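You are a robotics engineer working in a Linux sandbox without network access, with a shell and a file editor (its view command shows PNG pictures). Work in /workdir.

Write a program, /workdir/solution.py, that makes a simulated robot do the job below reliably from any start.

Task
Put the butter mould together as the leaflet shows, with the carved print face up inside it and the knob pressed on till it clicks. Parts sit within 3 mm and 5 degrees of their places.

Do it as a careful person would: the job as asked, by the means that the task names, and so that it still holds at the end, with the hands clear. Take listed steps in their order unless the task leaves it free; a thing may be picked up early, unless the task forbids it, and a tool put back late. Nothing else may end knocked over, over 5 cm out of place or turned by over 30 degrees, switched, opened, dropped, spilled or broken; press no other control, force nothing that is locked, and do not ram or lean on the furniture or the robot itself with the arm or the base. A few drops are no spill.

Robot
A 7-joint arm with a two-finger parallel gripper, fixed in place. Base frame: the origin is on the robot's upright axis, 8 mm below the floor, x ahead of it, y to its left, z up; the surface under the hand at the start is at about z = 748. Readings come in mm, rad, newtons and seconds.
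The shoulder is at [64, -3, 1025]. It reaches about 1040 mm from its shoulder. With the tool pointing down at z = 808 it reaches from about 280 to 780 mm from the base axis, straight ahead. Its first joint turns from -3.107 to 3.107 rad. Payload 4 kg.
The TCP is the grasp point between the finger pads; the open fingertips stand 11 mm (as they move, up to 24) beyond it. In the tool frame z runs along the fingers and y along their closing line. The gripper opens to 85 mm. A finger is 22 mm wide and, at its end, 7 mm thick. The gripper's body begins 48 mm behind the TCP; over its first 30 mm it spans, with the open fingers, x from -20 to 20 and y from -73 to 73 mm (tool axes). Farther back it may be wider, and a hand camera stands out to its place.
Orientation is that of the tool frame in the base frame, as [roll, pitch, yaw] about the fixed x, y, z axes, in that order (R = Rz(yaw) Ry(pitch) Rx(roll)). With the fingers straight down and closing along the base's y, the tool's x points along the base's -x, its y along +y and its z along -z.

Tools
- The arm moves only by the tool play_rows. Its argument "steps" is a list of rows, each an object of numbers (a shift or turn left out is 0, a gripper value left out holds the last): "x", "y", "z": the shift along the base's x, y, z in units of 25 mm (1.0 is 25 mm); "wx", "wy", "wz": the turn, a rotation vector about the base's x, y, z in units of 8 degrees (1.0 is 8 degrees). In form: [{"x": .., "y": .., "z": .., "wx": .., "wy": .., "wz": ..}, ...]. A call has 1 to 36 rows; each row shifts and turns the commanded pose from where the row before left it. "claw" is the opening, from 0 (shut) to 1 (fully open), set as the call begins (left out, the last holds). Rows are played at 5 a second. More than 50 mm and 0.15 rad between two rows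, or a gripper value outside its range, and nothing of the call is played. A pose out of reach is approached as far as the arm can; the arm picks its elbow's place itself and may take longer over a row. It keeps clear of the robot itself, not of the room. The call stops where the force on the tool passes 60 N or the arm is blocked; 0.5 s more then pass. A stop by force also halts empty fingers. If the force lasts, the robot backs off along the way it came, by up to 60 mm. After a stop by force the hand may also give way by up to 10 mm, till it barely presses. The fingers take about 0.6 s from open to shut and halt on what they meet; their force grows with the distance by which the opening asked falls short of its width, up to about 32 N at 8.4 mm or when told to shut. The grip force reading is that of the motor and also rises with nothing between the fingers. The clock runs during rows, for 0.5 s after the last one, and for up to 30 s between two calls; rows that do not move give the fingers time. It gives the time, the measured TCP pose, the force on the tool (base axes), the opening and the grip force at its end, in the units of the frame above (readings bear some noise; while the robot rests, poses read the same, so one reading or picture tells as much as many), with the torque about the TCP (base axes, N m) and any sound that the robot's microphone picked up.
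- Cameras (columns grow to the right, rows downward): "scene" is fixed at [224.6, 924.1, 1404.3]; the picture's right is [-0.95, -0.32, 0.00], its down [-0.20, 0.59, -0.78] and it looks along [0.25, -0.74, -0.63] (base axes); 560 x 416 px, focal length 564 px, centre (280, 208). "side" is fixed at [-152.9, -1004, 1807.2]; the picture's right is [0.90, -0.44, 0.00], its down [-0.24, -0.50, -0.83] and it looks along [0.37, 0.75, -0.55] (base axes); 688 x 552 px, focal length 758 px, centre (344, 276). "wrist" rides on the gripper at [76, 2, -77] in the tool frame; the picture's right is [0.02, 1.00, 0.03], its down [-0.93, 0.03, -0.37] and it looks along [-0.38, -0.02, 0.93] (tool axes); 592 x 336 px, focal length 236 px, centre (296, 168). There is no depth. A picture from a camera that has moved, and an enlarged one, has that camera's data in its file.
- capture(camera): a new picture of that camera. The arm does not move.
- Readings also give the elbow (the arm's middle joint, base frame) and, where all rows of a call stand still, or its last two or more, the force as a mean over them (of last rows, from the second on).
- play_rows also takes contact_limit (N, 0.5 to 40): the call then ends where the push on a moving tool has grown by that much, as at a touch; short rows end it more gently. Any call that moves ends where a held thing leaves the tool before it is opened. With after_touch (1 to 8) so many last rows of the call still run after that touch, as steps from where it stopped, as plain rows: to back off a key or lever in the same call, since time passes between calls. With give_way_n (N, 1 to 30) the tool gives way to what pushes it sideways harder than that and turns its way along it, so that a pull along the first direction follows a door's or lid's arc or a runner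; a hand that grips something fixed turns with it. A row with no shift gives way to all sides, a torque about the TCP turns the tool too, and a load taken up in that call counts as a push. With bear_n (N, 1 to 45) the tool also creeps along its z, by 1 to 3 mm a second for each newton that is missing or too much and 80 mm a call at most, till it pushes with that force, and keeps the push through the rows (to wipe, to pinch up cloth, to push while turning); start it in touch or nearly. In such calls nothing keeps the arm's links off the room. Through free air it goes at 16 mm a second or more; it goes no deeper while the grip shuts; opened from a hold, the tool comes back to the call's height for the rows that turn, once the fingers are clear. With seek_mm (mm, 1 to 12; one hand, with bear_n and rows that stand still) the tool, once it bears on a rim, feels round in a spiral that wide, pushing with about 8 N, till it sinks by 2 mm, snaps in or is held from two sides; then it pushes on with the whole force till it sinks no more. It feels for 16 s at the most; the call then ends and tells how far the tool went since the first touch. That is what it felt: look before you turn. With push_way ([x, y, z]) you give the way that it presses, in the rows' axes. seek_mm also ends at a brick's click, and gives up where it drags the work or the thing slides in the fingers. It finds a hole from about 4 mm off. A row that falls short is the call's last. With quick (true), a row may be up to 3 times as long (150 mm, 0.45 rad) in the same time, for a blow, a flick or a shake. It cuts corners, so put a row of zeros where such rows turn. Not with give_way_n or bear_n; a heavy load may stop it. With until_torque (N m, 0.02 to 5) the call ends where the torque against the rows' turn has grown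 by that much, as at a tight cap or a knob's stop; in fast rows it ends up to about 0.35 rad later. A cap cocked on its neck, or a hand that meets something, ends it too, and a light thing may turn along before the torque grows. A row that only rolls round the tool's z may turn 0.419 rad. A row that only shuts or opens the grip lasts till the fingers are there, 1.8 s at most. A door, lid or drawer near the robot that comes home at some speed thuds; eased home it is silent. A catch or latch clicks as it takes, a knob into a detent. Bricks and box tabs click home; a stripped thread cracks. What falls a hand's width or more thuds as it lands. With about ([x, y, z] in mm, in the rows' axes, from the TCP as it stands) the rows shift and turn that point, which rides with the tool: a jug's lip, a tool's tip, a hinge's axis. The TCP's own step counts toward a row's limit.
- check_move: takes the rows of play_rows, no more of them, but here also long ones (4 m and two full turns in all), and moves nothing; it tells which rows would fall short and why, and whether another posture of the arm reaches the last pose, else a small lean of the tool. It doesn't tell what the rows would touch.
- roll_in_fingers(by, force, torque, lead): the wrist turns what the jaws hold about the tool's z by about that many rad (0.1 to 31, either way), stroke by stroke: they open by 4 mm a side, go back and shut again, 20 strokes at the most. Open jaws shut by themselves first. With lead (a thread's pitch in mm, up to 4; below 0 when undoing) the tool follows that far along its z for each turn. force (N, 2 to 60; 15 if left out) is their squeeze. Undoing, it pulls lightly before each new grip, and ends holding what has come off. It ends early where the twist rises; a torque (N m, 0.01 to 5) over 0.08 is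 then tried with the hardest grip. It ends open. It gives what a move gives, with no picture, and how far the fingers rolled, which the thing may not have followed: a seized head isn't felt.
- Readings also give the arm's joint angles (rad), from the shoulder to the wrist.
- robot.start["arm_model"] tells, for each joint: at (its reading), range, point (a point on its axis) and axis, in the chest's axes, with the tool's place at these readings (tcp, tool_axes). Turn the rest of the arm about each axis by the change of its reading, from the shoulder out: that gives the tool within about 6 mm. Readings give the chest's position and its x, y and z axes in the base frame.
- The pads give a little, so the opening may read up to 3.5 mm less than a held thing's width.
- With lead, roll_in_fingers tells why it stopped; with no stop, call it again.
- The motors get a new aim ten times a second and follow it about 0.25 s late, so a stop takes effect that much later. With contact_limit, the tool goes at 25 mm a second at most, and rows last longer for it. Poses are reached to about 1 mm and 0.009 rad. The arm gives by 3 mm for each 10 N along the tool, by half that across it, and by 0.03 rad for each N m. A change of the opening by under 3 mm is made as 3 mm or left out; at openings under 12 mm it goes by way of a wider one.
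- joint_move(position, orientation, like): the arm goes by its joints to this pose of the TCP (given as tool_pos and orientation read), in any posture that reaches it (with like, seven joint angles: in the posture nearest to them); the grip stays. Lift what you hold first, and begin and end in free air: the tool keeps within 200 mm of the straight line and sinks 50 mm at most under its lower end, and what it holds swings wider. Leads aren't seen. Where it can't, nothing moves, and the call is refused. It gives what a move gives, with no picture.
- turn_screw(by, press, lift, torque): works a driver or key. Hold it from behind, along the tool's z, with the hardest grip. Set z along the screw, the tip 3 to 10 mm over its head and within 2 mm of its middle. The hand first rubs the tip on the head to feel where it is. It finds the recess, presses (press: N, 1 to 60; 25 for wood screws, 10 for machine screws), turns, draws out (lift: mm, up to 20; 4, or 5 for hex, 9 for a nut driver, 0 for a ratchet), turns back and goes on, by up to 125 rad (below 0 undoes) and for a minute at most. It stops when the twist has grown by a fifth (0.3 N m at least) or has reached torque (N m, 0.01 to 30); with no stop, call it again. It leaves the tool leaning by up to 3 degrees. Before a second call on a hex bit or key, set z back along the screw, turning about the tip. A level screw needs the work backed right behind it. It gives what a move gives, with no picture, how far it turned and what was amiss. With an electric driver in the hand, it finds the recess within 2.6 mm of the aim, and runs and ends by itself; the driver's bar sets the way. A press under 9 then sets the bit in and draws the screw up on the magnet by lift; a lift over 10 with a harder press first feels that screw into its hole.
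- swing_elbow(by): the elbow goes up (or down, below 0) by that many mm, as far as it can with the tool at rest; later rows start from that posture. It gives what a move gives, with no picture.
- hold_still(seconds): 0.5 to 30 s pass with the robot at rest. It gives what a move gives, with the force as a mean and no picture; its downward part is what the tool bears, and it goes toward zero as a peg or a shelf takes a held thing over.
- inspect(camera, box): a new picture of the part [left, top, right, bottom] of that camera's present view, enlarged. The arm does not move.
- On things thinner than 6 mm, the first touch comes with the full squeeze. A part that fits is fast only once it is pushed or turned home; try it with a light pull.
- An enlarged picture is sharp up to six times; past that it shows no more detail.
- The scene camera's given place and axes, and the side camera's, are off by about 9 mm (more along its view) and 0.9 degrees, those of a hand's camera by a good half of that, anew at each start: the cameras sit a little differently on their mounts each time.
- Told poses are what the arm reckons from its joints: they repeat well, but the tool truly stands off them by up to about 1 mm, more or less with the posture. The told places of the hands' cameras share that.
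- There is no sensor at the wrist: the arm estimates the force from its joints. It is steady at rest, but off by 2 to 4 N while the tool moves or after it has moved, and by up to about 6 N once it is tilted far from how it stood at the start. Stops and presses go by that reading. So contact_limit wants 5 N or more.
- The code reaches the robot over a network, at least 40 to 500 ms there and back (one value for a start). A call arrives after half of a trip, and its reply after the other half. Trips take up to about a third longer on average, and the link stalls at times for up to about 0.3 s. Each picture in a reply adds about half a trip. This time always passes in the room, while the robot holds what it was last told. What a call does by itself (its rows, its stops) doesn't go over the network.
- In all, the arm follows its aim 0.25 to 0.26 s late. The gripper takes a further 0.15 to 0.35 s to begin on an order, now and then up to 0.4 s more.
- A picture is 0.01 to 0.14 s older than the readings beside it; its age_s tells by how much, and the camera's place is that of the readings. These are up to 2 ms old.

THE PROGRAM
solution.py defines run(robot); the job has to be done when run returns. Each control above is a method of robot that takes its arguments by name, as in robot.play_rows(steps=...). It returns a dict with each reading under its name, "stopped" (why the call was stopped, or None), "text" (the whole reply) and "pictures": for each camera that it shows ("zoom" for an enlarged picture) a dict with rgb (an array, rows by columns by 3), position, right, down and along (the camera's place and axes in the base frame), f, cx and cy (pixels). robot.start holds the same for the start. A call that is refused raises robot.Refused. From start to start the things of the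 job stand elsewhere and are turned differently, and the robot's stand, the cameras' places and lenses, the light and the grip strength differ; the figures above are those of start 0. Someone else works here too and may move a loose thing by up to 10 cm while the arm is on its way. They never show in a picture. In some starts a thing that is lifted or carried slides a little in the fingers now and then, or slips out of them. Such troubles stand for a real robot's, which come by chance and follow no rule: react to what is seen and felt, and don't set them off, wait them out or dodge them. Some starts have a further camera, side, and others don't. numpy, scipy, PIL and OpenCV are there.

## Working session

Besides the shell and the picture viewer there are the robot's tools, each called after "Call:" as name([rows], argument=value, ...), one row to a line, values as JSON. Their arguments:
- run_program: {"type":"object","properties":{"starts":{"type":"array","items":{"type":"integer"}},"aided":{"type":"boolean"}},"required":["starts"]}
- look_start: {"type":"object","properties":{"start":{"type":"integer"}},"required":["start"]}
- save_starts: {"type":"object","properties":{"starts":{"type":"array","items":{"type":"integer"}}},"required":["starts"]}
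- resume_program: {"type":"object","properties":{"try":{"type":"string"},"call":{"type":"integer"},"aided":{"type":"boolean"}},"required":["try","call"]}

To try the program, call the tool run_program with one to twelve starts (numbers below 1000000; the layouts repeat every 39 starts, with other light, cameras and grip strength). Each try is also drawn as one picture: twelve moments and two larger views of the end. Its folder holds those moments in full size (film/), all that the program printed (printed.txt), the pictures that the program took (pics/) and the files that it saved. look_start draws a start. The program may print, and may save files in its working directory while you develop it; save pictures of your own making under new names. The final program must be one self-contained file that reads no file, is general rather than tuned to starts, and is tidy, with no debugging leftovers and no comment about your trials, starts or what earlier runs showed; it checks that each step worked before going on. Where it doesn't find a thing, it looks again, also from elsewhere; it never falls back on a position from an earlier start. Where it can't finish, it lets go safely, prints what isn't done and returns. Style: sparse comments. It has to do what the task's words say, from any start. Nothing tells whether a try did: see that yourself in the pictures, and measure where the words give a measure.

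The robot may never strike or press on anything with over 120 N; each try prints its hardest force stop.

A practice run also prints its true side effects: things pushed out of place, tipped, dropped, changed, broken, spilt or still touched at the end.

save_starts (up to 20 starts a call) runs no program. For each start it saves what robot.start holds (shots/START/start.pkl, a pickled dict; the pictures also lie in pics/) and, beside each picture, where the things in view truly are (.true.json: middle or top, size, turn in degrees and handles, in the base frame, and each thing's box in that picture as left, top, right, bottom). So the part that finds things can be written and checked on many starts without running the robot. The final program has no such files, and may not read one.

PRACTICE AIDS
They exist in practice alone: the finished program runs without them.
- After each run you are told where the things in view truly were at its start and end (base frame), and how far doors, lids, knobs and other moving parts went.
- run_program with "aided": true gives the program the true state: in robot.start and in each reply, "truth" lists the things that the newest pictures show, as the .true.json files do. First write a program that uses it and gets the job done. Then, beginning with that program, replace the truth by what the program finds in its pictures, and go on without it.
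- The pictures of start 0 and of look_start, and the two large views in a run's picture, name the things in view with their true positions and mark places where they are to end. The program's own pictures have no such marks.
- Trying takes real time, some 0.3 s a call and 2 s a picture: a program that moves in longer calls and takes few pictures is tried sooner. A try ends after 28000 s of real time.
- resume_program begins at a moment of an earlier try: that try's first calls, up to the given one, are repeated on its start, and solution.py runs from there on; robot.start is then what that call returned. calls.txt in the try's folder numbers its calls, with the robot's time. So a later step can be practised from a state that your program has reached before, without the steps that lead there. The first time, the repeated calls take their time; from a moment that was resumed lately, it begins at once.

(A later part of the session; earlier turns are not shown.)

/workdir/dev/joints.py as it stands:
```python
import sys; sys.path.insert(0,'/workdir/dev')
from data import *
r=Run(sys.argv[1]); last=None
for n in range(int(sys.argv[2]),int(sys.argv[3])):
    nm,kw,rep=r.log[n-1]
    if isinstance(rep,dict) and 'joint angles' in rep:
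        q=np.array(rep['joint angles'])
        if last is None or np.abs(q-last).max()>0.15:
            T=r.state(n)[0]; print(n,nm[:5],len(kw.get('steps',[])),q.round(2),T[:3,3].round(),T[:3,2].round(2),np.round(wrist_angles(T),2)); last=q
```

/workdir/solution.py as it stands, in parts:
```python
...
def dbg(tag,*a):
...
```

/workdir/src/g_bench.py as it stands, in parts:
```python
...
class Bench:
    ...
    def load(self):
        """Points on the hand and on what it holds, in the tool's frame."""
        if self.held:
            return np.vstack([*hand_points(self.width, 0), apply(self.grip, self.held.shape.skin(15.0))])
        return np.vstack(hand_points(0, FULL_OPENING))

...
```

```bash
cd /workdir && cat src/e_arm.py src/f_plan.py
```

```text
# ---------------------------------------------------------------- the arm

SHOULDER, UPPER_ARM, FOREARM, WRIST_BACK = np.array([60.0, 0.0, 1025.0]), 420.8, 314.4, 309.5
ARM_REACH, ARM_FOLD = 731.0, 262.0
FULL_OPENING = 85.0
DOWN = spin(X, np.pi)


def fingertip(opening):
    """How far the fingertips stand beyond the TCP."""
    return 11 + 0.93 * (np.sqrt(57.15 ** 2 - (opening / 2 - 4.9) ** 2) - 43)


@functools.lru_cache(None)
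def fingers(opening):
    y, tip = opening / 2, fingertip(opening)
    finger = [np.vstack([box((-11, 11), (y, y + 7), (tip,)), box((-11, 11), (y, y + 14), (tip - 24, tip - 38))]),
              np.vstack([box((-14, 14), (y + 4, y + 19), (tip - 36,)), box((-20, 20), (y + 2, y + 32), (tip - 52,)),
                         box((-20, 20), (8, max(y + 28, 64)), (-68, -85))])]
    return Shape(finger + [f * (1, -1, 1) for f in finger], spacing=50.0)


WRIST = Shape([box((-26, 26), (-40, 40), (-90, -63)), box((-56, 0), (-16, 16), (-135, -78)),
               np.vstack([43 * ring(12) - z * Z for z in (90, 330)])], spacing=50.0)
CAMERA = Shape([box((55, 104), (-22, 22), (-110, -69)), box((30, 80), (-48, 48), (-175, -125))], spacing=50.0)
LINK = Shape([np.vstack([56 * ring(12) + z * Z for z in (-50, 50 + FOREARM)])], spacing=50.0)


def robot_body(T, opening, elbow):
    """The hand and the arm's links as parts."""
    links = [(elbow, wrist_place(T) + SHOULDER), (elbow, SHOULDER), (SHOULDER, elbow)]
    return [Part("fingers", T, fingers(2 * round(min(opening, 86) / 2))), Part("wrist", T, WRIST), Part("camera", T, CAMERA)] \
        + [Part("link", pose(a, swing(Z, b - a)), LINK) for a, b in links]


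def wrist_place(T):
    return T[..., :3, 3] - WRIST_BACK * T[..., :3, 2] - SHOULDER


def stretch(T):
    return norm(wrist_place(T))


def wrist_angles(T):
    """The last three joints' angles at this tool pose (or stack of poses) with the elbow up."""
    out = wrist_place(T)
    bend = np.arccos(np.clip((norm(out) ** 2 - UPPER_ARM ** 2 - FOREARM ** 2) / (2 * UPPER_ARM * FOREARM), -1, 1))
    pitch = bend + np.arctan2(norm(out[..., :2]), out[..., 2]) \
        - np.arctan2(FOREARM * np.sin(bend), UPPER_ARM + FOREARM * np.cos(bend))
    ahead = unit(out * (1, 1, 0))
    along, side = np.sin(pitch)[..., None] * ahead + np.cos(pitch)[..., None] * Z, np.cross(Z, ahead)
    x, y, z = ((along * T[..., :3, k]).sum(-1) for k in range(3))
    twist = np.arctan2(-(side * T[..., :3, 2]).sum(-1), (np.cross(side, along) * T[..., :3, 2]).sum(-1))
    return twist, np.arccos(np.clip(z, -1, 1)), np.arctan2(y, x)


def wrist_roll(T):
    """How far the hand is rolled from having its camera face away from the robot."""
    out = wrist_place(T)
    level = np.arctan2(T[..., 1, 0] + T[..., 0, 1], T[..., 0, 0] - T[..., 1, 1])
    return wrap(level - np.arctan2(out[..., 1], out[..., 0]))


def upright(T):
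    """T turned the shortest way till its z points straight down."""
    return moved(T, np.r_[0, 0, 0, swing(T[:3, 2], -Z)])


def leaned_into_reach(T, about=None, spare=0.0):
    """T leaned about a point, as little as keeps the wrist in reach and the elbow ahead of the shoulder."""
    about = T[:3, 3] if about is None else about
    axis = unit(np.cross(about - SHOULDER, Z))
    for _ in range(120):
        highest_elbow = UPPER_ARM * unit(Z + (0.1 + 0.004 * spare) * unit(wrist_place(T) * (1, 1, 0)))
        if ARM_FOLD + spare <= stretch(T) <= ARM_REACH - spare and norm(wrist_place(T) - highest_elbow) > FOREARM:
            break
        T = pose(about, axis * np.sign(stretch(T) - 680) * 0.5 * DEG) @ pose(-about) @ T
    return T


def line(start, goal, pace=35.0):
    d = offset(start, goal)
    n = int(max(norm(d[:3]) / pace, norm(d[3:]) / 0.12)) + 1
    return [moved(start, d * (i + 1) / n) for i in range(n)]


class Arm:
    """The robot, with the pose that it was last told to take (aim) and the one that it has (T)."""

    def __init__(self, robot):
        self.robot, self.joint_errors, self.clicked = robot, np.zeros(7), False
        self.note(robot.start)
        self.aim = self.T

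    def note(self, reply):
        self.told = pose(reply["tool_pos"], Rotation.from_euler("xyz", reply["orientation"]).as_rotvec())
        self.opening, self.joints, self.elbow = reply["opening"], reply["joint angles"], np.array(reply["elbow"])
        self.stopped, self.text = reply["stopped"], reply["text"]
        self.clicked |= any(sound in str(reply.get("heard")) for sound in ("snap", "click"))
        model, link, self.screws = self.robot.start["arm_model"], pose(reply["chest position"]), np.zeros((7, 6))
        for i, (point, axis) in enumerate(zip(np.array(model["point"]), np.array(model["axis"]))):
            self.screws[i] = np.r_[np.cross(apply(link, point), link[:3, :3] @ axis), link[:3, :3] @ axis]
            link = link @ pose(point, axis * (self.joints[i] - model["at"][i])) @ pose(-point)

    @property
    def T(self):
        return small(self.joint_errors @ self.screws) @ self.told

    def follow(self, path, rest=1, opening=None, **options):
        """Move through the poses; tells whether the arm got to their end."""
        path = [self.aim] + path
        rows = [dict(zip(("x", "y", "z", "wx", "wy", "wz"), map(float, offset(a, b) / np.repeat((25, 8 * DEG), 3))))
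                for a, b in zip(path, path[1:])] + [{}] * rest
        if opening is not None:
            options["claw"] = float(np.clip(opening / FULL_OPENING, 0, 1))
        for i in range(0, len(rows), 36):
            self.note(self.robot.play_rows(steps=rows[i:i + 36], **options))
            short = "out of reach" in self.text
            if self.stopped or short:
                break
        self.aim = path[-1]
        if self.stopped and len(path) > 1:
            self.aim = min((T for a, b in zip(path, path[1:]) for T in [a] + line(a, b, 1.0)), key=self.miss)
            self.aim = shifted(self.aim, (self.T[2, 3] - self.aim[2, 3]) * Z)
        if short or self.miss(self.aim) > 8:
            self.aim = self.T
        return not self.stopped and self.miss(path[-1]) < 8

    def miss(self, T):
        return np.dot(gap(T, self.T), (1, 100))

    def go(self, goal, pace=35.0, **options):
        return self.follow(line(self.aim, goal, pace), **options)

    def feel_way(self, goal, pace, force):
        """Go towards the goal till something holds the tool back for good; tells whether it got there."""
        for _ in range(5):
            before = self.T
            if self.go(goal, pace, contact_limit=force):
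                return True
            if gap(before, self.T)[0] < 1.5 or "left the tool" in self.text:
                break
        return False

    def rise(self, by, pace=15.0, **options):
        self.go(leaned_into_reach(shifted(self.aim, by * Z)), pace, **options)
        self.aim = self.T

    def claw(self, opening, rest=3):
        self.follow([], rest, opening)

    def route(self, goal, lift):
        """Up, across and down to the goal; lift(T) tells by how much a pose is too low."""
        a, b = self.aim, goal
        turn = wrap(heading(upright(b)) - heading(upright(a)))
        roll = self.joints[6] + self.joints[4] * np.cos(self.joints[5])
        turn += 2 * np.pi * round((wrist_roll(b) - roll - turn) / (2 * np.pi))
        lean_a, lean_b = offset(upright(a), a)[3:], offset(upright(b), b)[3:]
        shift = b[:3, 3] - a[:3, 3]
        n = int(max(norm(shift[:2]) / 30, (abs(turn) + norm(lean_b - lean_a)) / 0.12)) + 1
        fade = 1 + norm(lean_b - lean_a)
        across = [moved(moved(upright(a), np.r_[shift * s, 0, 0, turn * s]),
                        np.r_[0, 0, 0, lean_a * (1 - s) ** fade + lean_b * s ** fade]) for s in np.arange(n + 1) / n]
        heights = maximum_filter1d([max(T[2, 3] + lift(T), min(a[2, 3], b[2, 3])) for T in across], 3)
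        heights = np.minimum(np.maximum.accumulate(heights), np.maximum.accumulate(heights[::-1])[::-1])
        across = [shifted(T, (z - T[2, 3]) * Z) for T, z in zip(across, heights)]
        path = [leaned_into_reach(T) for T in line(a, across[0]) + across[1:] + line(across[-1], b)[:-1]] + [b]
        return [T for p, q in zip([a] + path, path) if max(gap(p, q)) > 1e-6 for T in line(p, q, 42.0)]

    def regain_posture(self, T):
        """Go to T by the joints, with the elbow up and the shoulder facing the work."""
        out = wrist_place(T)
        like = [np.arctan2(out[1], out[0]), 0.5, 0, 1.4, 0, 1.2, np.clip(wrist_roll(T), -2.9, 2.9)]
        self.note(self.robot.joint_move(position=T[:3, 3].tolist(), like=[float(q) for q in like],
                                        orientation=Rotation.from_matrix(T[:3, :3]).as_euler("xyz").tolist()))
        self.aim = T if self.miss(T) < 8 else self.T

    def raise_elbow(self):
        for _ in range(2):
            if abs(self.joints[2]) > 0.45:
                self.note(self.robot.swing_elbow(by=150))


class Camera:
    """The hand's camera or a fixed one, with the correction (fix) of its told pose."""

    def __init__(self, arm, name):
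        picture = arm.robot.start["pictures"][name]
        self.arm, self.name, self.fix = arm, name, np.eye(4)
        self.focal, self.frame = picture["f"], np.array(np.shape(picture["rgb"])[1::-1])
        self.mount = inv(self.carrier) @ camera_pose(picture)

    @property
    def carrier(self):
        return self.arm.T if self.name == "wrist" else np.eye(4)

    def view(self, points=None, margin=10.0, screens=()):
        """A new picture, enlarged round the points if that shows them better."""
        arm, picture = self.arm, None
        if points is not None:
            local = apply(inv(self.carrier @ self.mount @ self.fix), points)
            depth = np.maximum(local[:, 2:], 20)
            uv, pad = self.frame / 2 + self.focal * local[:, :2] / depth, self.focal * margin / depth
            lo, hi = np.clip((uv - pad).min(0), 0, self.frame), np.clip((uv + pad).max(0), 0, self.frame)
            share = max(((hi - lo) / self.frame).max(), 1 / 6)
            if share < 0.9:
                half = share * self.frame / 2
                centre = np.clip((lo + hi) / 2, half, self.frame - half)
                frame = [int(v) for v in np.round(np.r_[centre - half, centre + half])]
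                picture = arm.robot.inspect(camera=self.name, box=frame)["pictures"]["zoom"]
        picture = picture or arm.robot.capture(camera=self.name)["pictures"][self.name]
        body = robot_body(arm.T, arm.opening, arm.elbow)
        if self.name != "wrist":
            return View(picture, self.fix, body, 0.7)
        fix = inv(arm.told @ self.mount) @ arm.T @ self.mount @ self.fix
        return View(picture, fix, body[:2] + list(screens), screws=arm.screws)

    def viewpoint(self, target, distance, yaw, lean=0.0, rise=8 * DEG):
        """A tool pose whose camera has the target a little above the middle of its picture."""
        T = spin(Z, yaw) @ spin(Y, -lean) @ DOWN
        T = shifted(T, target - apply(T @ self.mount, distance * np.array([0, -np.sin(rise), np.cos(rise)])))
        out = (T[:3, 3] - SHOULDER) * (1, 1, 0)
        return leaned_into_reach(shifted(T, unit(out) * max(0, 300 - norm(out))), target, 20.0)


# ---------------------------------------------------------------- choosing grasps

PLAY, STAND_OFF = 14.0, 70.0
HOP = 4.0

# tool: where the hand goes, in the part's frame; square: the same once the part lies flat against the pads.
Grasp = collections.namedtuple("Grasp", "cost tool square width opening")


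@functools.lru_cache(None)
def hand_points(width, play=PLAY):
    """Points on the fingers, gripping and parted, and points on the rest of the hand and on its way in."""
    tips = np.vstack([fingers(o).skin(9.0) for o in (width, min(FULL_OPENING, width + play))])
    near = tips[:, 2] > fingertip(width) - 42
    standing_off = np.vstack([fingers(FULL_OPENING).skin(22.0), CAMERA.corners]) - STAND_OFF * Z
    return tips[near], np.vstack([tips[~near][::3], WRIST.skin(26.0), CAMERA.skin(22.0), standing_off])


def contact(shape, tools, width, give=1.5):
    """The area over which both pads touch the shape at each tool pose, and its centre."""
    pad = box(np.arange(-10, 11, 4.0), (0,), fingertip(width) - np.arange(1.5, 36, 3.0))
    touch = np.all([shape.distance(spread(tools, pad + s * (width / 2 - give) * Y).reshape(-1, 3)) < 0
                    for s in (-1, 1)], axis=0).reshape(len(tools), -1)
    return 12.0 * touch.sum(1), (spread(tools, pad) * touch[..., None]).sum(1) / np.maximum(touch.sum(1), 1)[:, None]


@functools.lru_cache(None)
def grasps(kind):
    """The tool poses (in the part's frame) that hold a part, their widths, and how poor each hold is."""
    shape, found = SHAPES[kind], []
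    weight = shape.core.mean(0)
    for axis, width, points in JAWS[kind]:
        square = np.eye(4)
        square[:3, 1:3] = np.c_[axis, X if axis[2] else -Z]
        square[:3, 0] = np.cross(*square[:3, 1:3].T)
        turns = [square @ spin(Y, a * DEG) for a in np.arange(0, 360, 7.5)]
        reaches = [pose((depth - fingertip(width)) * Z) for depth in np.arange(-9.5, 28, 3.0)]
        tools = np.array([pose(p) @ R @ D for p in points for R in turns for D in reaches])
        area, centre = contact(shape, tools, width)
        cost = 120 / np.maximum(area, 1) + (norm(centre - weight) / 45) ** 2
        body = hand_points(width)[1]
        body = body[norm(body) < 2 * shape.radius + 40]
        for T, c in zip(tools[area >= 90], cost[area >= 90]):
            found += [(G, width, c) for G in (T, T @ HALF_TURN) if shape.distance(apply(G, body)).min() > 4]
    return tuple(np.array(column) for column in zip(*found))


class Relief:
    """The height of whatever stands on the table, on a millimetre grid."""
    CORNER, SIZE = np.array([-200, -900]), np.array([1400, 2000])

    def __init__(self, table, parts):
        self.table, self.height, self.grown = table, np.full(self.SIZE[::-1], table, np.float32), {}
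        for part in parts:
            for solid, faces in zip(part.shape.solids, part.shape.faces):
                cells = self.cells(apply(part.T, solid))
                lo, hi = cells.min(0), cells.max(0) + 1
                inside = cv2.fillConvexPoly(np.zeros((hi - lo)[::-1], np.uint8), cv2.convexHull(cells - lo), 1)
                x, y = np.meshgrid(*(np.arange(a, b) for a, b in zip(lo + self.CORNER, hi + self.CORNER)))
                top = np.min([-(a * x + b * y + d) / c for a, b, c, d in faces @ inv(part.T) if c > 0.2], axis=0)
                patch = self.height[lo[1]:hi[1], lo[0]:hi[0]]
                np.maximum(patch, np.minimum(top, apply(part.T, solid)[:, 2].max()), out=patch, where=inside > 0)

    def cells(self, points):
        return np.clip(np.round(points[..., :2] - self.CORNER), 0, self.SIZE - 1).astype(np.int32)

    def under(self, points):
        cells = self.cells(points)
        return self.height[cells[..., 1], cells[..., 0]]

    def headroom(self, points, margin):
        """How far the points stay above everything within the margin of them."""
        if margin not in self.grown:
            form = cv2.MORPH_ELLIPSE if margin < 10 else cv2.MORPH_RECT
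            self.grown[margin] = cv2.dilate(self.height, cv2.getStructuringElement(form, (2 * margin + 1,) * 2))
        cells = self.cells(points)
        return (points[..., 2] - self.grown[margin][cells[..., 1], cells[..., 0]]).min(-1)

    def room(self, top, points):
        """The distance from each point to the nearest thing, or to the rim of the table's top."""
        free = cv2.fillConvexPoly(np.zeros(self.height.shape, np.uint8), cv2.convexHull(self.cells(top)), 1)
        cells = self.cells(points)
        return cv2.distanceTransform(free * (self.height < self.table + 1), cv2.DIST_L2, 5)[cells[..., 1], cells[..., 0]]

    def stops(self, top, part):
        """Poses in which the part can rest at a few roomy spots in easy reach."""
        spots = spots_on(top, 20.0)
        room, out = self.room(top, spots), norm((spots - SHOULDER)[:, :2])
        merit = np.minimum(room, part.shape.radius + 60) - 0.3 * np.abs(out - 500) - 0.05 * norm(spots - part.middle) \
            - 0.3 * np.maximum(outside(top, spots) + 150, 0)
        chosen = []
        for i in np.argsort(-merit):
            if room[i] > 40 and 360 < out[i] < 680 and all(norm(spots[i] - s) > 120 for s in chosen):
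                chosen.append(spots[i])
        ups = [Z] if part.kind == "plunger" else UPS[part.kind]
        Ts = np.reshape([resting(part.kind, up, a * DEG, at) for at in chosen[:4] for up in ups for a in range(0, 360, 30)], (-1, 4, 4))
        return Ts[self.room(top, spread(Ts, part.shape.skin(15.0))).min(1) > 15]


def open_shifts(free):
    """The level shifts that can be made along a straight way that is free throughout."""
    ways = (itertools.takewhile(free, np.outer(range(10, 200, 10), way)) for way in ring(24))
    return np.array([0 * Z, *itertools.chain(*ways)])


def effort(tools, widths, relief, spare=1.5, play=PLAY):
    """How awkward each tool pose is; infinite where the arm can't take it or the hand would hit something."""
    lean = np.arccos(np.clip(-tools[:, 2, 2], -1, 1))
    twist, bend, roll = wrist_angles(tools)
    far = np.maximum(stretch(tools), stretch(shifted(tools, 25 * Z)))
    turned = np.maximum(np.abs(wrist_roll(tools)), np.abs(roll) * (bend > 0.4))
    fine = (lean < 70 * DEG) & (far < ARM_REACH - spare) & (stretch(tools) > ARM_FOLD + spare) & (bend < 1.95) \
        & (turned < 2.85 - 0.05 * spare) & ((np.abs(twist) < 2.0) | (bend < 0.3))
    for width in np.unique(widths[fine]):
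        these = fine & (widths == width)
        tips, body = hand_points(width, play)
        fine[these] = (relief.headroom(spread(tools[these], tips), 2) > spare) \
            & (relief.headroom(spread(tools[these], body), 9) > 4 * spare)
    cost = (lean / 0.6) ** 2 + 0.04 * turned ** 2 + (np.maximum(far - 690, 0) / 60) ** 2 + 3 * np.maximum(0.35 - bend, 0)
    return np.where(fine, cost, np.inf)


class Plan:
    """Ways to bring a part to one of its seats, setting it down at the stops for new grips as needed."""

    def __init__(self, kind, seats, relief, stops=()):
        self.relief, (self.grips, self.widths, self.poor) = relief, grasps(kind)
        self.goals, self.seats = np.array([*seats, *stops]), len(seats)
        efforts = np.array([effort(T @ self.grips, self.widths, relief) for T in self.goals], np.float32)
        self.rest = np.where(np.arange(len(self.goals)) < self.seats, 0, np.inf)
        for _ in range(4):
            self.onward = (efforts + self.rest[:, None]).min(0) + self.poor
            self.rest[self.seats:] = HOP + (efforts[self.seats:] + self.onward).min(1)

    def grasp(self, part, refused=()):
        """The best way to take the part. One at the end of the arm's reach is tipped towards the robot."""
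        foot = np.r_[part.middle[:2], part.corners[:, 2].min()]
        ways = []
        for tip in (0, 3.5, 7) if norm((foot - SHOULDER)[:2]) > 680 else (0,):
            tools = pose(foot, unit(np.cross(foot - SHOULDER, Z)) * tip * DEG) @ pose(-foot) @ part.T @ self.grips
            play = PLAY + 2 * np.ptp(part.corners[:, 2]) * tip * DEG
            cost = effort(tools, self.widths, self.relief, play=round(play)) + self.onward + 0.25 * tip
            for tool in refused:
                cost[(np.abs(tools - tool) < (0.2, 0.2, 0.2, 20)).all((1, 2))] += 3
            i = cost.argmin()
            ways.append(Grasp(cost[i], inv(part.T) @ tools[i], self.grips[i], self.widths[i], self.widths[i] + play))
        return min(ways, key=lambda way: way.cost)

    def goal(self, grip, width):
        """The index of the best goal for the part as it is held, and the cost of the way from there."""
        cost = effort(self.goals @ grip, np.full(len(self.goals), width), self.relief, -0.5) + self.rest
        return int(cost.argmin()), cost.min()
```

```bash
cd /workdir && cat src/g_bench.py; cat dev/build.sh dev/dbg.py dev/wrap.py dev/drops.py dev/data.py dev/l.sh dev/save.sh
```

```text
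# ---------------------------------------------------------------- keeping track of the table

TABLE = 745.0
STATIONS = [(450, -150), (680, -150), (700, 150), (640, 450), (440, 450), (460, 150)]
LENS = (8, 0.02, 0.002)
CLEARANCE = 24.0
SEATS = {kind: places for kind, places, _, _ in STEPS}


def all_round(lean, distance):
    return [(yaw, lean, distance) for yaw in (-125, -45, 45, 125)]


class Bench:
    """Where everything stands, and the moves and looks that keep this up to date."""

    def __init__(self, robot):
        self.arm = Arm(robot)
        self.eye, self.onlooker = Camera(self.arm, "wrist"), None
        self.table, self.top, self.base = TABLE, None, None
        self.placed, self.loose = [], []
        self.held, self.grip, self.width = None, None, None

    @property
    def mould(self):
        return [self.base] + self.placed if self.base else []

    @property
    def scene(self):
        return self.mould + self.loose

    def besides(self, part):
        return [p for p in self.scene if p is not part]

    def seat_of(self, part):
        """The part's nearest place on the base."""
        seat = min((self.base.T @ place @ same for place in SEATS[part.kind] for same in SAME[part.kind]),
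                   key=lambda T: np.dot(gap(T, part.T), (1, 50)))
        return seat @ spin(Z, heading(part.T) - heading(seat)) if part.kind == "knob" else seat

    def seated(self, part, high=0.0, within=2.8, askew=4.5 * DEG):
        """Whether the part is in its place, or no more than so high above it."""
        if part.kind not in SEATS:
            return False
        seat = self.seat_of(part)
        off = part.middle - part.at(seat).middle
        off[2] -= np.clip(off[2], 0, max(high, 3.5 * (part.kind == "knob")))
        return norm(off) < within and gap(seat, part.T)[1] < askew

    def sort(self, parts):
        self.placed = [p for p in parts if self.seated(p)]
        self.loose = [p for p in parts if p not in self.mould]
        for part in self.placed:
            part.T = self.seat_of(part)

    def load(self):
        """Points on the hand and on what it holds, in the tool's frame."""
        if self.held:
            return np.vstack([*hand_points(self.width, 0), apply(self.grip, self.held.shape.skin(15.0))])
        return np.vstack(hand_points(0, FULL_OPENING))

    def lift(self):
        """A function that tells by how much a pose is too low. The empty hand goes high, a part low."""
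        relief, load, floor = Relief(self.table, self.scene), self.load(), self.table + (0 if self.held else 125)

        def lacking(T):
            points = apply(T, load)
            return max(CLEARANCE - relief.headroom(points, 22), floor - points[:, 2].min())
        return lacking

    def travel(self, goal, **options):
        """Go to the goal over whatever is in the way; a leaning hand goes in legs, to keep the elbow up."""
        self.mind_posture()
        arm, there = self.arm, True
        path = arm.route(goal, self.lift())
        rows = 7 if max(arm.aim[2, 2], goal[2, 2]) > -0.87 else len(path)
        while path and there:
            there, path = arm.follow(path[:rows], 2, **options), path[rows:]
            dbg("travel", there, goal)
            self.check_hold()
            check(not arm.stopped, "the arm was stopped on its way")
            arm.raise_elbow()
        arm.aim = arm.T
        return there

    def check_hold(self):
        part = self.held
        if part and (abs(self.arm.opening - self.width) > 4.5 or "left the tool" in self.arm.text):
            self.held = None
            raise Mishap(f"the {part.kind} slipped out of the fingers")

    def mind_posture(self):
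        arm = self.arm
        if abs(arm.joints[2]) > 0.9 or abs(arm.joints[4]) > 2 or min(arm.joints[1:6:2]) < 0:
            height = self.table + 260 + (norm(apply(self.grip, self.held.shape.corners)).max() if self.held else 0)
            arm.rise(max(0.0, height - arm.T[2, 3]), 30.0)
            arm.regain_posture(pose((480, 100, height)) @ DOWN)
            dbg("posture", arm.joints)

    def look_from(self, viewpoint, opening, points=None):
        self.travel(leaned_into_reach(shifted(viewpoint, max(0, self.lift()(viewpoint)) * Z)), opening=opening)
        return self.eye.view(points, 20)

    def look_round(self, centre, stances, opening=FULL_OPENING, points=None):
        """Views of the centre from all sides; a stance is a yaw and a lean in degrees, and a distance."""
        bearing = np.arctan2(*(centre - SHOULDER)[1::-1])
        return [self.look_from(self.eye.viewpoint(centre, distance, bearing + yaw * DEG, lean * DEG), opening, points)
                for yaw, lean, distance in stances[::-1 if wrist_roll(self.arm.T) > 0 else 1]]

    def side_views(self, points, moving=None):
        """The fixed camera's view of the points, provided that it agrees with what is known to stand round them."""
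        if not self.onlooker:
            return []
        view = self.onlooker.view(points, 50)
        agreement = align(view, self.besides(moving), (1.5, 0.001), (4, 3, 2, 1), [moving] if moving else [])
        dbg("low", "side view", agreement, 0.6)
        return [view] if agreement > 0.45 else []

    def survey(self):
        """Look over the whole table, and again from other sides as long as something is missing."""
        for yaw in (0, 70 * DEG, -70 * DEG):
            views = [self.look_from(self.eye.viewpoint(np.r_[spot, self.table], 390, yaw, 20 * DEG, 2 * DEG), 0)
                     for spot in STATIONS[::1 if self.arm.T[1, 3] < 150 else -1]]
            dbg("keep", "survey")
            if self.base or self.find_base(views):
                self.follow_up(self.review(views))
            if not missing(self.scene):
                break
        check(self.base, "the mould base isn't to be seen")
        self.onlooker = self.onlooker or self.calibrated(Camera(self.arm, "scene"))

    def follow_up(self, hunches):
        """Take a close look at each doubtful find."""
        for hunch in hunches:
            if hunch.kind in missing(self.scene):
                around = hunch.middle + (hunch.shape.radius + 30) * ring(8)
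                self.review(self.look_round(hunch.middle, all_round(-10, 260), points=around), hunch.middle, 70)

    def find_base(self, views):
        """Find the base, then measure it and the errors of the camera and the joints together, from all round."""
        bases = [Part("base", T) for higher in (0, -16, 16) for T in base_poses(views, self.table + higher)]
        for base in bases:
            fit([base], views, slack=(15, 15, 15, 0, 0, 0.1), reaches=(12, 10, 8, 6, 4, 3, 2, 1.2), lens=LENS)
            for view in views:
                view.fix = np.eye(4)
        base = best(bases)
        dbg("bases", np.round([b.score for b in bases], 2), base.middle)
        if base.score < 0.55:
            return False
        stances = [(-125, 20, 230), (-60, -10, 230), (0, 25, 200), (60, -10, 230), (125, 20, 230)]
        close = self.look_round(apply(base.T, BASE_TOP * Z), stances, 0, base.corners)
        base, shift = reconciled(base, close)
        for view in views + close:
            view.fix = pose(shift)
        singly = base.score
        errors = fit([base], views + close, slack=(10, 10, 10, 0, 0, 0.1), reaches=(10, 10, 8, 8, 6, 4, 3, 2, 1.2, 0.7, 0.5), lens=LENS)
        dbg("cal", shift + errors[:3], 1000 * errors[3:].round(4), base.score, singly, base.middle)
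        if base.score < max(FOUND, singly - 0.07):
            return False
        self.base, self.table = base, base.T[2, 3]
        self.eye.fix, self.arm.joint_errors = pose(shift) @ small(errors[:6]), errors[6:]
        self.arm.aim = self.arm.T
        self.top = table_top([Clues(view) for view in views], self.table)
        return True

    def calibrated(self, camera):
        """The fixed camera, corrected so that it shows the things where the hand's camera found them."""
        view, centre = View(self.arm.robot.start["pictures"][camera.name], np.eye(4)), self.base.middle
        shifts, clues = box(*[np.arange(-60, 61, 4.0)] * 2, (0,)) @ view.T[:3, :3].T, [Clues(view)]
        shift = shifts[sum(rate(p.shape, poses(shifts, 0 * shifts) @ p.T, clues, 4) for p in self.scene).argmax()]
        view.fix = pose(turn=swing(*apply(inv(view.T), [centre + shift, centre])))
        align(view, self.scene, (15, 0.02), (8, 6, 4, 3, 2, 1.2))
        camera.fix = view.fix
        view = camera.view(self.base.corners, 50)
        agreement = align(view, self.scene, (5, 0.005), (3, 2, 1.2, 0.7, 0.5))
        camera.fix = view.fix
        dbg("onlooker", agreement, offset(np.eye(4), camera.fix))
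        return camera if agreement > 0.55 else None

    def inspect_mould(self):
        centre, points = apply(self.base.T, 70 * Z), np.vstack([self.base.corners, apply(self.base.T, 165 * Z)])
        views = self.look_round(centre, all_round(-15, 290), points=points)
        self.review(views, centre, 100)

    def review(self, views, centre=np.zeros(3), radius=np.inf):
        """Bring what is known round the centre up to date and search for what is missing; returns doubtful finds."""
        def completed(parts):
            return Search(views, parts, self.top, centre, radius).complete(sure) if missing(parts) else (parts, [])

        dbg("keep", "review", [(p.kind, p.T) for p in self.scene], self.top, centre, radius, self.eye.fix)
        sure, earlier, doubted = 0.8 if self.loose else 0.66, self.scene[1:], []
        self.track_mould(views)
        parts, hunches = completed(self.scene)
        self.loose = [p for p in parts if p not in self.mould]
        for part in earlier:
            if part.kind != "leaflet" and norm((part.corners - centre)[:, :2]).min() < radius:
                found = self.relocate(part, views)
                dbg("reviewed", part.kind, offset(part.T, found.T), found.score, found.shown)
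                if found.shown > IN_SIGHT:
                    part.T, part.score = found.T if found.score > 0.55 else part.T, found.score
                    doubted += [part] * int(found.score < FOUND)
        if doubted:
            parts, hunches = completed([p for p in parts if p not in doubted])
        for part in doubted:
            if part.score > 0.42 and part.kind in missing(parts) and overlap(part, parts) < 0.1:
                parts.append(part)
        self.sort(parts)
        dbg("known", len(self.placed), "placed; missing", missing(self.scene))
        return hunches

    def track_mould(self, views):
        def fitted(T):
            parts = [p.at(T @ inv(self.base.T) @ p.T) for p in self.mould]
            fit(parts, views, self.loose, (6, 6, 0.3, 0.0005, 0.0005, 0.05), reaches=(6, 4, 3, 2, 1.2, 0.7))
            return parts

        found = fitted(self.base.T)
        if found[0].shown > 4 * IN_SIGHT and found[0].score < 0.55:
            found = max([found] + [fitted(T @ same) for T in base_poses(views, self.table) for same in SAME["base"]], key=joint_score)
        dbg("tracked", offset(self.base.T, found[0].T), found[0].score, found[0].shown)
        if found[0].shown > 4 * IN_SIGHT and found[0].score > 0.55:
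            for part, copy in zip(self.mould, found):
                part.T = copy.T
        for view in views:
            align(view, self.scene)

    def relocate(self, part, views):
        """The part as the views show it, near where it is known to be."""
        if self.seated(part, 60, 6, 0.3):
            slack, span = (1, 1, 2, 0.025, 0.025, 0.015), [(0, 0, 0, -0.18, -0.18, 0), (0, 0, 30, 0.18, 0.18, 0)]
        else:
            tilt = 0.003 if np.abs(part.T[2, :3]).max() > np.cos(1 * DEG) else 0.015
            slack, span = (3, 3, 0.7, tilt, tilt, 0.04), np.outer((-1, 1), (15, 15, 0, 0, 0, 0.18))
        found = refind(part, views, self.besides(part), pose(part.middle), slack, span, enough=0.8)
        if part.kind == "side board":
            found.T = way_round(found, views, self.besides(part), 25)
        return found
#!/bin/bash
cd /workdir; cat src/*.py $@ > solution.py; python3 -c "import ast;ast.parse(open('/workdir/solution.py').read())"

np.set_printoptions(precision=3,suppress=True,linewidth=220)
KEEP=[]
def dbg(tag,*a):
    if tag=='job': globals()['JOB']=a[0]; return
    if tag=='low' and a[1]>a[2]: return
    if tag=='keep': return KEEP.append((len(REC.log),)+a)
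    arm=JOB.arm; r=[x for x in REC.log if isinstance(x[2],dict) and 'tool_pos' in x[2]][-1][2]
    head='#%d %.0fs %s'%(len(REC.log),r['time_s'],tag)
    if len(a)==2 and isinstance(a[1],np.ndarray) and a[1].shape==(4,4):
        extra=[(k[:90],str(v)[:90]) for k,v in r.items() if k not in('stopped','text','time_s','tool_pos','orientation','wrist_force','wrist_torque','opening','grip_force','joint angles','elbow',"joints allow a turn about the tool's z of",'chest position','chest axes','pictures','truth','mean force') and 'by as much as was asked' not in str(v)]
        if tag=='travel' and a[0] and not extra: return
        d=offset(a[1],arm.T)
        print(head,'' if a[0] else 'FAIL',d[:3].round(1),d[3:],'STOP' if r['stopped'] else '','F',r['wrist_force'],'op',r['opening'],extra or '',r['joint angles'] if not a[0] else '')
    else: print(head,*[round(x,2) if isinstance(x,float) else x for x in a])
NAMES={'mould base':'base','carved print':'print','dark yoke':'yoke','butter plunger':'plunger','plunger knob':'knob','draining block':'block','side board':'side board','end board':'end board'}

import pickle as _pk, os as _os, glob as _glob, json as _json, time as _time
def _loadpic(path):
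    from PIL import Image
    d=_json.load(open(path[:-4]+'.json')); d={k:(np.array(v) if isinstance(v,list) else v) for k,v in d.items()}
    d['rgb']=np.array(Image.open(path).convert('RGB')); return d
class _Rec:
    """records calls; replays the first n calls of an earlier try"""
    def __init__(s,robot,src=None,n=0):
        s._r=robot; s.log=[]; s._old=[]; s.src=src
        if robot is not None: s.Refused=robot.Refused; s.start=robot.start
        else: s.Refused=type('Refused',(Exception,),{})
        if src:
            s.start,old=_pk.load(open(src+'/log.pkl','rb'))
            files=[f for f in sorted(_glob.glob(src+'/pics/*.png'),key=lambda f:int(_os.path.basename(f).split('_')[0])) if not _os.path.basename(f).startswith('000')]
            for name,kw,rep in old:
                if isinstance(rep,dict):
                    for c in rep['pictures']:
                        if rep['pictures'][c] is None: rep['pictures'][c]=files.pop(0)
            s._old=old[:n] if n else old
    def __getattr__(s,name):
        def call(**kw):
            if len(s.log)<len(s._old):
                nm,_,rep=s._old[len(s.log)]
                if nm!=name and not {nm,name}<={'inspect','capture'}: raise SystemExit(f'replay mismatch at {len(s.log)+1}: {nm} vs {name}')
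                s.log.append((nm,kw,rep))
                if not isinstance(rep,dict): raise s.Refused(rep)
                pics={c:_loadpic(f) for c,f in rep['pictures'].items()}
                if pics: p=next(iter(pics.values())); pics={'zoom':p,kw.get('camera'):p}
                return dict(rep,pictures=pics)
            if s._r is None: raise SystemExit('end of replay')
            try: rep=getattr(s._r,name)(**kw)
            except s.Refused as e:
                s.log.append((name,kw,str(e))); raise
            s.log.append((name,kw,dict(rep,pictures={c:None for c in rep.get('pictures',{})})))
            return rep
        return call
_run=run
RESUME=None
def run(robot):
    r=_Rec(robot,*(RESUME or ()))
    globals()['REC']=r; t=_time.process_time()
    import contextlib,io,sys
    out=io.StringIO()
    try:
        with contextlib.redirect_stdout(out if robot is not None else sys.stdout): _run(r)
    finally:
        open('log.txt','w').write(out.getvalue()); print('\n'.join(l[:150] for l in out.getvalue().splitlines() if not l.startswith('#') or 'MISHAP' in l or 'FAIL' in l)[-900:])
        _pk.dump((r.start,r.log),open('log.pkl','wb')); _pk.dump(KEEP,open('keep.pkl','wb')); print('cpu %.0f s'%(_time.process_time()-t))

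_travel=Bench.travel
_dice={}
def _dropping(self,goal,**o):
    rng=_dice.setdefault('r',np.random.default_rng(int(abs(self.arm.robot.start['pictures']['wrist']['rgb'].sum()))))
    if self.held and _dice.get('n',0)<4 and rng.random()<0.35:
        _dice['n']=_dice.get('n',0)+1
        path=self.arm.route(goal,self.lift()); k=int(rng.random()**1.5*len(path))+1
        self.arm.follow(path[:k],2); dbg('DROP',self.held.kind,self.carried.middle.round(),k,len(path))
        self.arm.claw(self.width+25,4); self.arm.rise(30)
        self.check_hold()
    return _travel(self,goal,**o)
Bench.travel=_dropping
import sys,pickle,time,glob; sys.path.insert(0,'/workdir/dev')
from load import *; from pics import picmap; from draw import overlay; from mont import mont
g=lib(); g['dbg']=lambda *a:None; globals().update(g)
np.set_printoptions(precision=3,suppress=True,linewidth=200)
NAMES={'mould base':'base','carved print':'print','dark yoke':'yoke','butter plunger':'plunger','plunger knob':'knob','draining block':'block','side board':'side board','end board':'end board'}
class Run:
    def __init__(s,name):
        s.dir='/workdir/data/'+name if glob.glob('/workdir/data/'+name) else '/workdir/runs/'+name; s.keep=pickle.load(open(s.dir+'/keep.pkl','rb')); s.start,s.log=pickle.load(open(s.dir+'/log.pkl','rb')); s.map=picmap(s.dir)
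        s.wrist=[n for n in s.map if s.log[n-1][1].get('camera')=='wrist']
    def state(s,n):
        r=([s.start]+[r for _,_,r in s.log[:n] if isinstance(r,dict) and 'tool_pos' in r])[-1]
        return pose(r['tool_pos'],Rotation.from_euler('xyz',r['orientation']).as_rotvec()),r['opening'],r
    def view(s,n,fix=np.eye(4)):
        T,o,r=s.state(n); body=robot_body(T,o,np.array(r['elbow']))
        return View(pic(s.map[n]),fix,body[:2]) if n in s.wrist else View(pic(s.map[n]),fix,body,0.6)
    def truth(s,ns):
        return list({(t['name'],tuple(t['centre'])):t for n in ns for t in s.log[n-1][2].get('truth',[]) if t['name'] in NAMES}.values())
def true_part(t):
    p=Part(NAMES[t['name']],pose(t['centre'][:2]+t['foot_top_z'][:1],Z*t['yaw']*DEG)); p.tilt=t['tilt']
    if t['tilt']>45 and p.kind=='yoke': p.T=resting('yoke',-Y,t['yaw']*DEG,p.T[:3,3])
    return p
def reviews(r):
    """(call, views, scene, top, centre, radius) of each review"""
    last=None
    for k in r.keep:
        if k[1]=='survey': last=k[0]
        if k[1]=='review':
            n,_,scene,top,centre,radius,fix=k
            ns=[m for m in r.wrist if m<=last][-6:] if radius>1e4 else [m for m in r.wrist if m<=n][-4:]
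            yield n,ns,fix,[Part(*p) for p in scene],top,centre,radius
#!/bin/bash
# l.sh run from to [pattern]: log lines between call numbers
awk -v a=${2:-0} -v b=${3:-99999} '{ if (substr($1,1,1)=="#") n=substr($1,2)+0; if (n>=a && n<=b) print }' /workdir/runs/$1/log.txt | grep -E "${4:-.}" | sed -E 's/ +/ /g; s/\[ /[/g; s/ \]/]/g; s/(^|[ \[-])0\./\1./g' | cut -c1-${W:-170}
#!/bin/bash
# copies runs (pictures and logs) to data/
mkdir -p /workdir/data; for d in /workdir/runs/$1_*; do n=$(basename $d); mkdir -p /workdir/data/$n; cp -r $d/pics /workdir/data/$n/shots; cp $d/*.pkl $d/log.txt /workdir/data/$n/; done
```

```bash
cd /workdir && cat > dev/clean.sh <<'EOF'
#!/bin/bash
cd /workdir; cat src/*.py | grep -v '^\s*dbg(' > solution.py; python3 -c "import ast;ast.parse(open('/workdir/solution.py').read())"; grep -c dbg solution.py; wc solution.py
EOF
chmod +x dev/clean.sh; dev/clean.sh; ls runs | tail -12; W=170 dev/l.sh 024_start2009 330 460
```

```text
0
 1874 11535 92729 solution.py
023_start2004
023_start2005
023_start2006
023_start2008
024_start2004
024_start2008
024_start2009
024_start2010
024_start2011
024_start2012
024_start2013
024_start2014
#332 686s way round [-43. -38. -5.] 25
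#332 686s look side board [-1.707 1.357 -.093 . .002 .012] .9 lean 52.61 4.28
#334 692s down [-.4 .5 .] [-.002 .002 .002] F [.6, -3.9, 2.8] op 26.9 
#334 692s settled [-.392 .5 .047 -.002 .002 .002] 0
#335 693s shut [-.4 .4 .1] [-.002 .001 .001] F [.8, -4.3, 3.2] op 12.1 
#338 695s inhand [.18 -.123 .728 -.004 .002 -.003] .82 [744.]
#338 695s goal 0 1 1.26 [.001 -.002 1.] [527.311 4.665 759.324]
#344 705s inhand [-.888 .079 .454 -.001 -.007 .005] .78 [744.]
#345 705s mould [-.602 -.213 -.375 -. -. .] .88 [.104 .096 -.035 . -. .] .89
#351 713s settled [-.459 .093 13.62 .005 -.002 .003] 4
#353 716s lower [-.3 -.6 5.] [.003 -.005 -.] STOP F [-.8, -2.1, 1.4] op 12.1 
#355 716s inhand [-.426 .217 -1.549 .001 .014 .003] .68 [744.]
#358 720s settled [.153 .233 11.1 .001 -.007 -.001] 2
#360 723s lower [.4 -.3 6.2] [-.002 -.001 -.004] STOP F [-.2, -.8, .1] op 12.1 
#362 723s inhand [-.701 -.226 -2.164 -.003 .019 .001] .67 [792.]
#363 725s rub 2 0 [.1 -1.5 8.9] [.016 -.004 -.003] F [.2, -.1, 4.6] op 12.1 
#364 727s rub -2 0 [.3 -1.2 8.9] [.016 -.004 -.002] F [-.6, -3.7, 4.2] op 12.1 
#365 728s rub 0 1.6 [.6 -1.2 8.9] [.016 -. -.003] F [-2.0, -1.6, 4.9] op 12.1 
#366 729s rub 0 -1.6 [-.1 -1.2 8.9] [.016 -.008 -.003] F [1.9, -2.4, 4.1] op 12.1 
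#367 731s rub 3.5 0 [.4 -2.9 8.8] [.016 -.004 -.001] F [-.3, .7, 3.9] op 12.1 
#368 733s rub -3.5 0 [-.2 -2.9 6.7] [.005 -.006 -.003] F [1.0, -7.9, 2.3] op 12.1 
#370 736s lower [-. -1. 3.5] [. -.003 -.005] STOP F [1.2, -2.1, 1.7] op 12.1 
#372 736s inhand [-.138 .151 1.558 .001 -.009 -.001] .64 [792.]
#373 738s rub 2 0 [.4 -1.9 2.1] [-.011 -.002 -.004] F [1.0, -.4, 5.3] op 12.1 
#374 739s rub -2 0 [.5 -1.6 2.1] [-.011 -.001 -.006] F [.2, -4.6, 4.9] op 12.1 
#375 741s rub 0 1.6 [.9 -1.8 2.1] [-.011 .004 -.004] F [-2.0, -1.0, 6.4] op 12.1 
#376 742s rub 0 -1.6 [-.2 -1.7 2.] [-.011 -.007 -.002] F [2.2, -2.5, 3.6] op 12.1 
#377 743s rub 3.5 0 [.5 -2.7 2.] [-.011 -.002 -.005] F [.0, 1.2, 4.2] op 12.1 
#378 745s rub -3.5 0 [.5 -1.7 2.] [-.012 -.002 -.008] F [-.3, -6.7, 1.7] op 12.1 
#379 747s rub -2 2.6 [1.2 -1.6 2.2] [-.013 .007 -.005] F [-3.7, -6.0, 5.0] op 12.1 
#380 748s rub 2 2.6 [1.3 -1.6 2.2] [-.011 .007 -.004] F [-4.3, .0, 4.8] op 12.1 
#381 750s rub 2 -2.6 [-.4 -2.7 2.] [-.011 -.008 -.003] F [3.0, -4.1, 2.3] op 12.1 
#382 751s rub -2 -2.6 [-.5 -2.7 2.] [-.011 -.008 -.003] F [4.2, -7.9, 2.5] op 12.1 
#385 753s inhand [.19 .045 .471 -.001 -.017 .002] .72 [768.]
#386 753s mould [-1.196 -.337 -.316 . -. -.003] .88 [.087 .427 -.048 . -. .002] .89
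#387 756s settled [.041 -.019 13.652 -.001 -. -.005] 0
#389 758s lower [.3 -1.1 6.3] [-.002 -.002 -.003] STOP F [1.3, -2.3, -.1] op 12.1 
#391 758s inhand [.986 -.015 -1.077 .001 .033 -.001] .69 [792.]
#394 763s settled [.217 -.019 11.809 .007 -.004 -.003] 2
#396 766s lower [. -.6 6.7] [.005 -.004 -.004] STOP F [.5, -2.3, .3] op 12.1 
#398 766s inhand [-.605 -.027 -1.641 -.001 .017 .001] .67 [816.]
#399 768s rub 2 0 [.2 -1.7 8.6] [.021 -.007 -.004] F [.0, -.5, 4.2] op 12.1 
#400 770s rub -2 0 [.3 -1.7 8.7] [.021 -.006 -.004] F [-.6, -5.0, 4.6] op 12.1 
#401 771s rub 0 1.6 [.6 -2. 8.8] [.021 -.002 -.005] F [-2.2, -2.3, 5.0] op 12.1 
#402 772s rub 0 -1.6 [-.1 -1.8 8.5] [.021 -.011 -.005] F [2.1, -1.8, 3.6] op 12.1 
#403 774s rub 3.5 0 [. -4.3 7.5] [.012 -.007 -.002] F [-.1, -.8, 2.3] op 12.1 
#404 775s rub -3.5 0 [-.1 -3.1 6.4] [.011 -.007 -.006] F [1.5, -11.6, .1] op 12.1 
#406 778s lower [. -1.9 3.4] [.006 -.004 -.007] STOP F [.9, -3.3, 2.3] op 12.1 
#408 778s inhand [1.578 .096 2.029 .001 -.005 -.001] .53 [768.]
#409 781s rub 2 0 [.4 -2. .7] [.001 -.004 -.005] F [-.2, -.1, 5.5] op 12.1 
#410 782s rub -2 0 [.4 -1.7 .7] [.002 -.002 -.007] F [-.6, -5.3, 4.3] op 12.1 
#411 784s rub 0 1.6 [.6 -1.6 .7] [-. -. -.008] F [-2.6, -11.5, 11.6] op 12.1 
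#412 785s rub 0 -1.6 [-.1 -1.6 .6] [-.001 -.01 -.011] F [1.2, -12.4, 10.5] op 12.1 
#413 787s rub 3.5 0 [.1 -1.6 .6] [.001 -.007 -.009] F [-1.0, -7.3, 11.2] op 12.1 
#414 788s rub -3.5 0 [.2 -1.6 .6] [.001 -.007 -.01] F [-1.4, -16.1, 11.2] op 12.1 
#415 790s rub -2 2.6 [1.1 -.1 .5] [-.002 .003 -.015] F [-4.9, -21.3, 15.3] op 12.1 
#416 792s rub 2 2.6 [1.6 .8 -.3] [.018 .01 -.007] F [-8.5, -20.6, 19.3] op 12.1 
#417 794s rub 2 -2.6 [.2 1.2 -.7] [.016 -.009 -.005] F [-.7, -21.8, 18.0] op 12.1 
#418 795s rub -2 -2.6 [.1 5. -1.2] [.018 -.009 -.008] F [-.9, -22.2, 13.9] op 12.1 
#421 797s inhand [-.819 .12 1.697 . -.009 .002] .71 [744.]
#422 797s mould [-2.141 2.063 -.368 -. -. -.006] .51 [.069 -.002 .001 -. . -.] .65
#423 800s settled [-.289 .14 13.748 -.004 .002 -.003] 0
#425 803s lower [.2 .7 2.9] [-.013 -. -.004] STOP F [-.7, -.8, -.1] op 12.1 
#427 803s inhand [.117 -.111 1.267 . .003 -.001] .7 [744.]
#428 806s rub 2 0 [.5 -.8 1.8] [-.01 -.001 -.001] F [-1.2, 1.2, 4.7] op 12.1 
#429 807s rub -2 0 [.8 -. 1.7] [-.01 .001 -.005] F [-1.8, -4.3, 4.4] op 12.1 
#430 808s rub 0 1.6 [1.1 -. 1.7] [-.01 .004 -.005] F [-2.3, -2.4, 5.3] op 12.1 
#431 810s rub 0 -1.6 [-.2 -.1 1.7] [-.01 -.006 -.002] F [2.7, -1.9, 3.1] op 12.1 
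#432 811s rub 3.5 0 [.6 -1.8 1.6] [-.01 .001 -.003] F [.0, 1.9, 4.9] op 12.1 
#433 813s rub -3.5 0 [.5 1.3 1.6] [-.011 -.001 -.005] F [-.1, -4.4, 4.4] op 12.1 
#434 814s rub -2 2.6 [1.2 1.3 1.7] [-.011 .007 -.003] F [-4.6, -2.5, 5.7] op 12.1 
#435 816s rub 2 2.6 [1.4 1.2 1.7] [-.011 .008 -.002] F [-5.0, 3.3, 5.7] op 12.1 
#436 817s rub 2 -2.6 [-.4 -1.3 1.7] [-.01 -.007 -.003] F [4.2, -1.0, 2.3] op 12.1 
#437 819s rub -2 -2.6 [-.5 .1 1.5] [-.01 -.007 -.005] F [4.8, -4.7, 2.3] op 12.1 
Looking again: the side board doesn't go into its place.
#438 820s MISHAP
#446 836s inhand [-2.585 -.428 -2.191 .008 -.044 -.013] .87 [792.]
#452 844s settled [-.426 -.288 8.338 -.001 -.004 .005] 4
#453 845s lower [.3 -.2 -.3] [.001 -.005 .003] F [.8, -2.4, 3.2] op 12.1 
```

```bash
cd /workdir && python3 dev/joints.py 024_start2009 405 424; python3 - <<'EOF'
import pickle
s,log=pickle.load(open('/workdir/data/024_start2009/log.pkl','rb'))
for n in range(405,423):
    nm,kw,r=log[n-1]
    if nm=='play_rows': print(n,r['tool_pos'],r['wrist_force'],r['wrist_torque'],r.get('heard'),r['elbow'])
    else: print(n,nm,kw)
EOF
cat dev/pics.py
```

```text
405 play_ 4 [0.51 0.86 0.12 1.58 0.59 1.12 0.76] [527.  20. 822.] [-0.02 -0.64 -0.76] [0.68 1.17 0.69]
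405 [527.4, 20.2, 822.3] [1.1, -5.3, 2.8] [0.33, 0.13, 0.27] None [343.1, 151.1, 1297.3]
406 [527.4, 20.2, 822.3] [0.9, -3.3, 2.3] [0.0, 0.11, 0.32] None [343.1, 151.1, 1297.3]
407 capture {'camera': 'wrist'}
408 inspect {'camera': 'scene', 'box': [186, 137, 368, 273]}
409 [527.6, 19.9, 822.3] [-0.2, -0.1, 5.5] [0.04, 0.11, 0.32] None [343.1, 150.0, 1297.0]
410 [527.6, 20.2, 822.3] [-0.6, -5.3, 4.3] [0.16, 0.03, 0.48] None [343.9, 151.1, 1296.9]
411 [527.8, 20.3, 822.3] [-2.6, -11.5, 11.6] [-0.2, 0.11, 0.51] None [344.1, 150.8, 1296.0]
412 [527.1, 20.3, 822.2] [1.2, -12.4, 10.5] [-0.18, -0.09, 0.51] None [343.0, 150.9, 1297.2]
413 [527.3, 20.3, 822.2] [-1.0, -7.3, 11.2] [-0.25, 0.01, 0.42] None [343.0, 150.9, 1297.2]
414 [527.4, 20.3, 822.2] [-1.4, -16.1, 11.2] [-0.06, -0.03, 0.57] None [344.0, 151.1, 1297.0]
415 [528.3, 21.8, 822.1] [-4.9, -21.3, 15.3] [-0.28, 0.05, 0.47] None [345.9, 151.0, 1293.8]
416 [528.8, 22.7, 821.3] [-8.5, -20.6, 19.3] [-0.5, 0.16, 0.17] None [345.9, 147.0, 1297.1]
417 [527.4, 23.1, 820.9] [-0.7, -21.8, 18.0] [-0.42, -0.14, 0.25] None [342.0, 149.0, 1299.0]
418 [527.3, 26.9, 820.4] [-0.9, -22.2, 13.9] [-0.48, -0.03, 0.09] None [343.0, 150.1, 1297.9]
419 [527.0, 42.1, 846.1] [1.3, -2.5, -3.4] [-0.12, 0.06, 0.29] None [328.0, 142.0, 1316.0]
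420 inspect {'camera': 'wrist', 'box': [50, 0, 583, 302]}
421 inspect {'camera': 'scene', 'box': [179, 139, 366, 278]}
422 inspect {'camera': 'wrist', 'box': [147, 0, 592, 252]}
import sys,glob,os,pickle
def picmap(run):
    st,log=pickle.load(open(run+'/log.pkl','rb'))
    files=[f for f in sorted(glob.glob(run+'/pics/*.png')+glob.glob(run+'/shots/*.png'),key=lambda f:int(os.path.basename(f).split('_')[0])) if not os.path.basename(f).startswith('000')]
    m={}
    for i,(n,kw,r) in enumerate(log):
        if isinstance(r,dict) and r['pictures'] and files: m[i+1]=files.pop(0)
    return m
if __name__=='__main__':
    from mont import mont
    m=picmap(sys.argv[1]); ns=[max(k for k in m if k<=int(n)) for n in sys.argv[4:]]
    mont([m[n] for n in ns],'/tmp/m.png',int(sys.argv[2]),float(sys.argv[3]))
```

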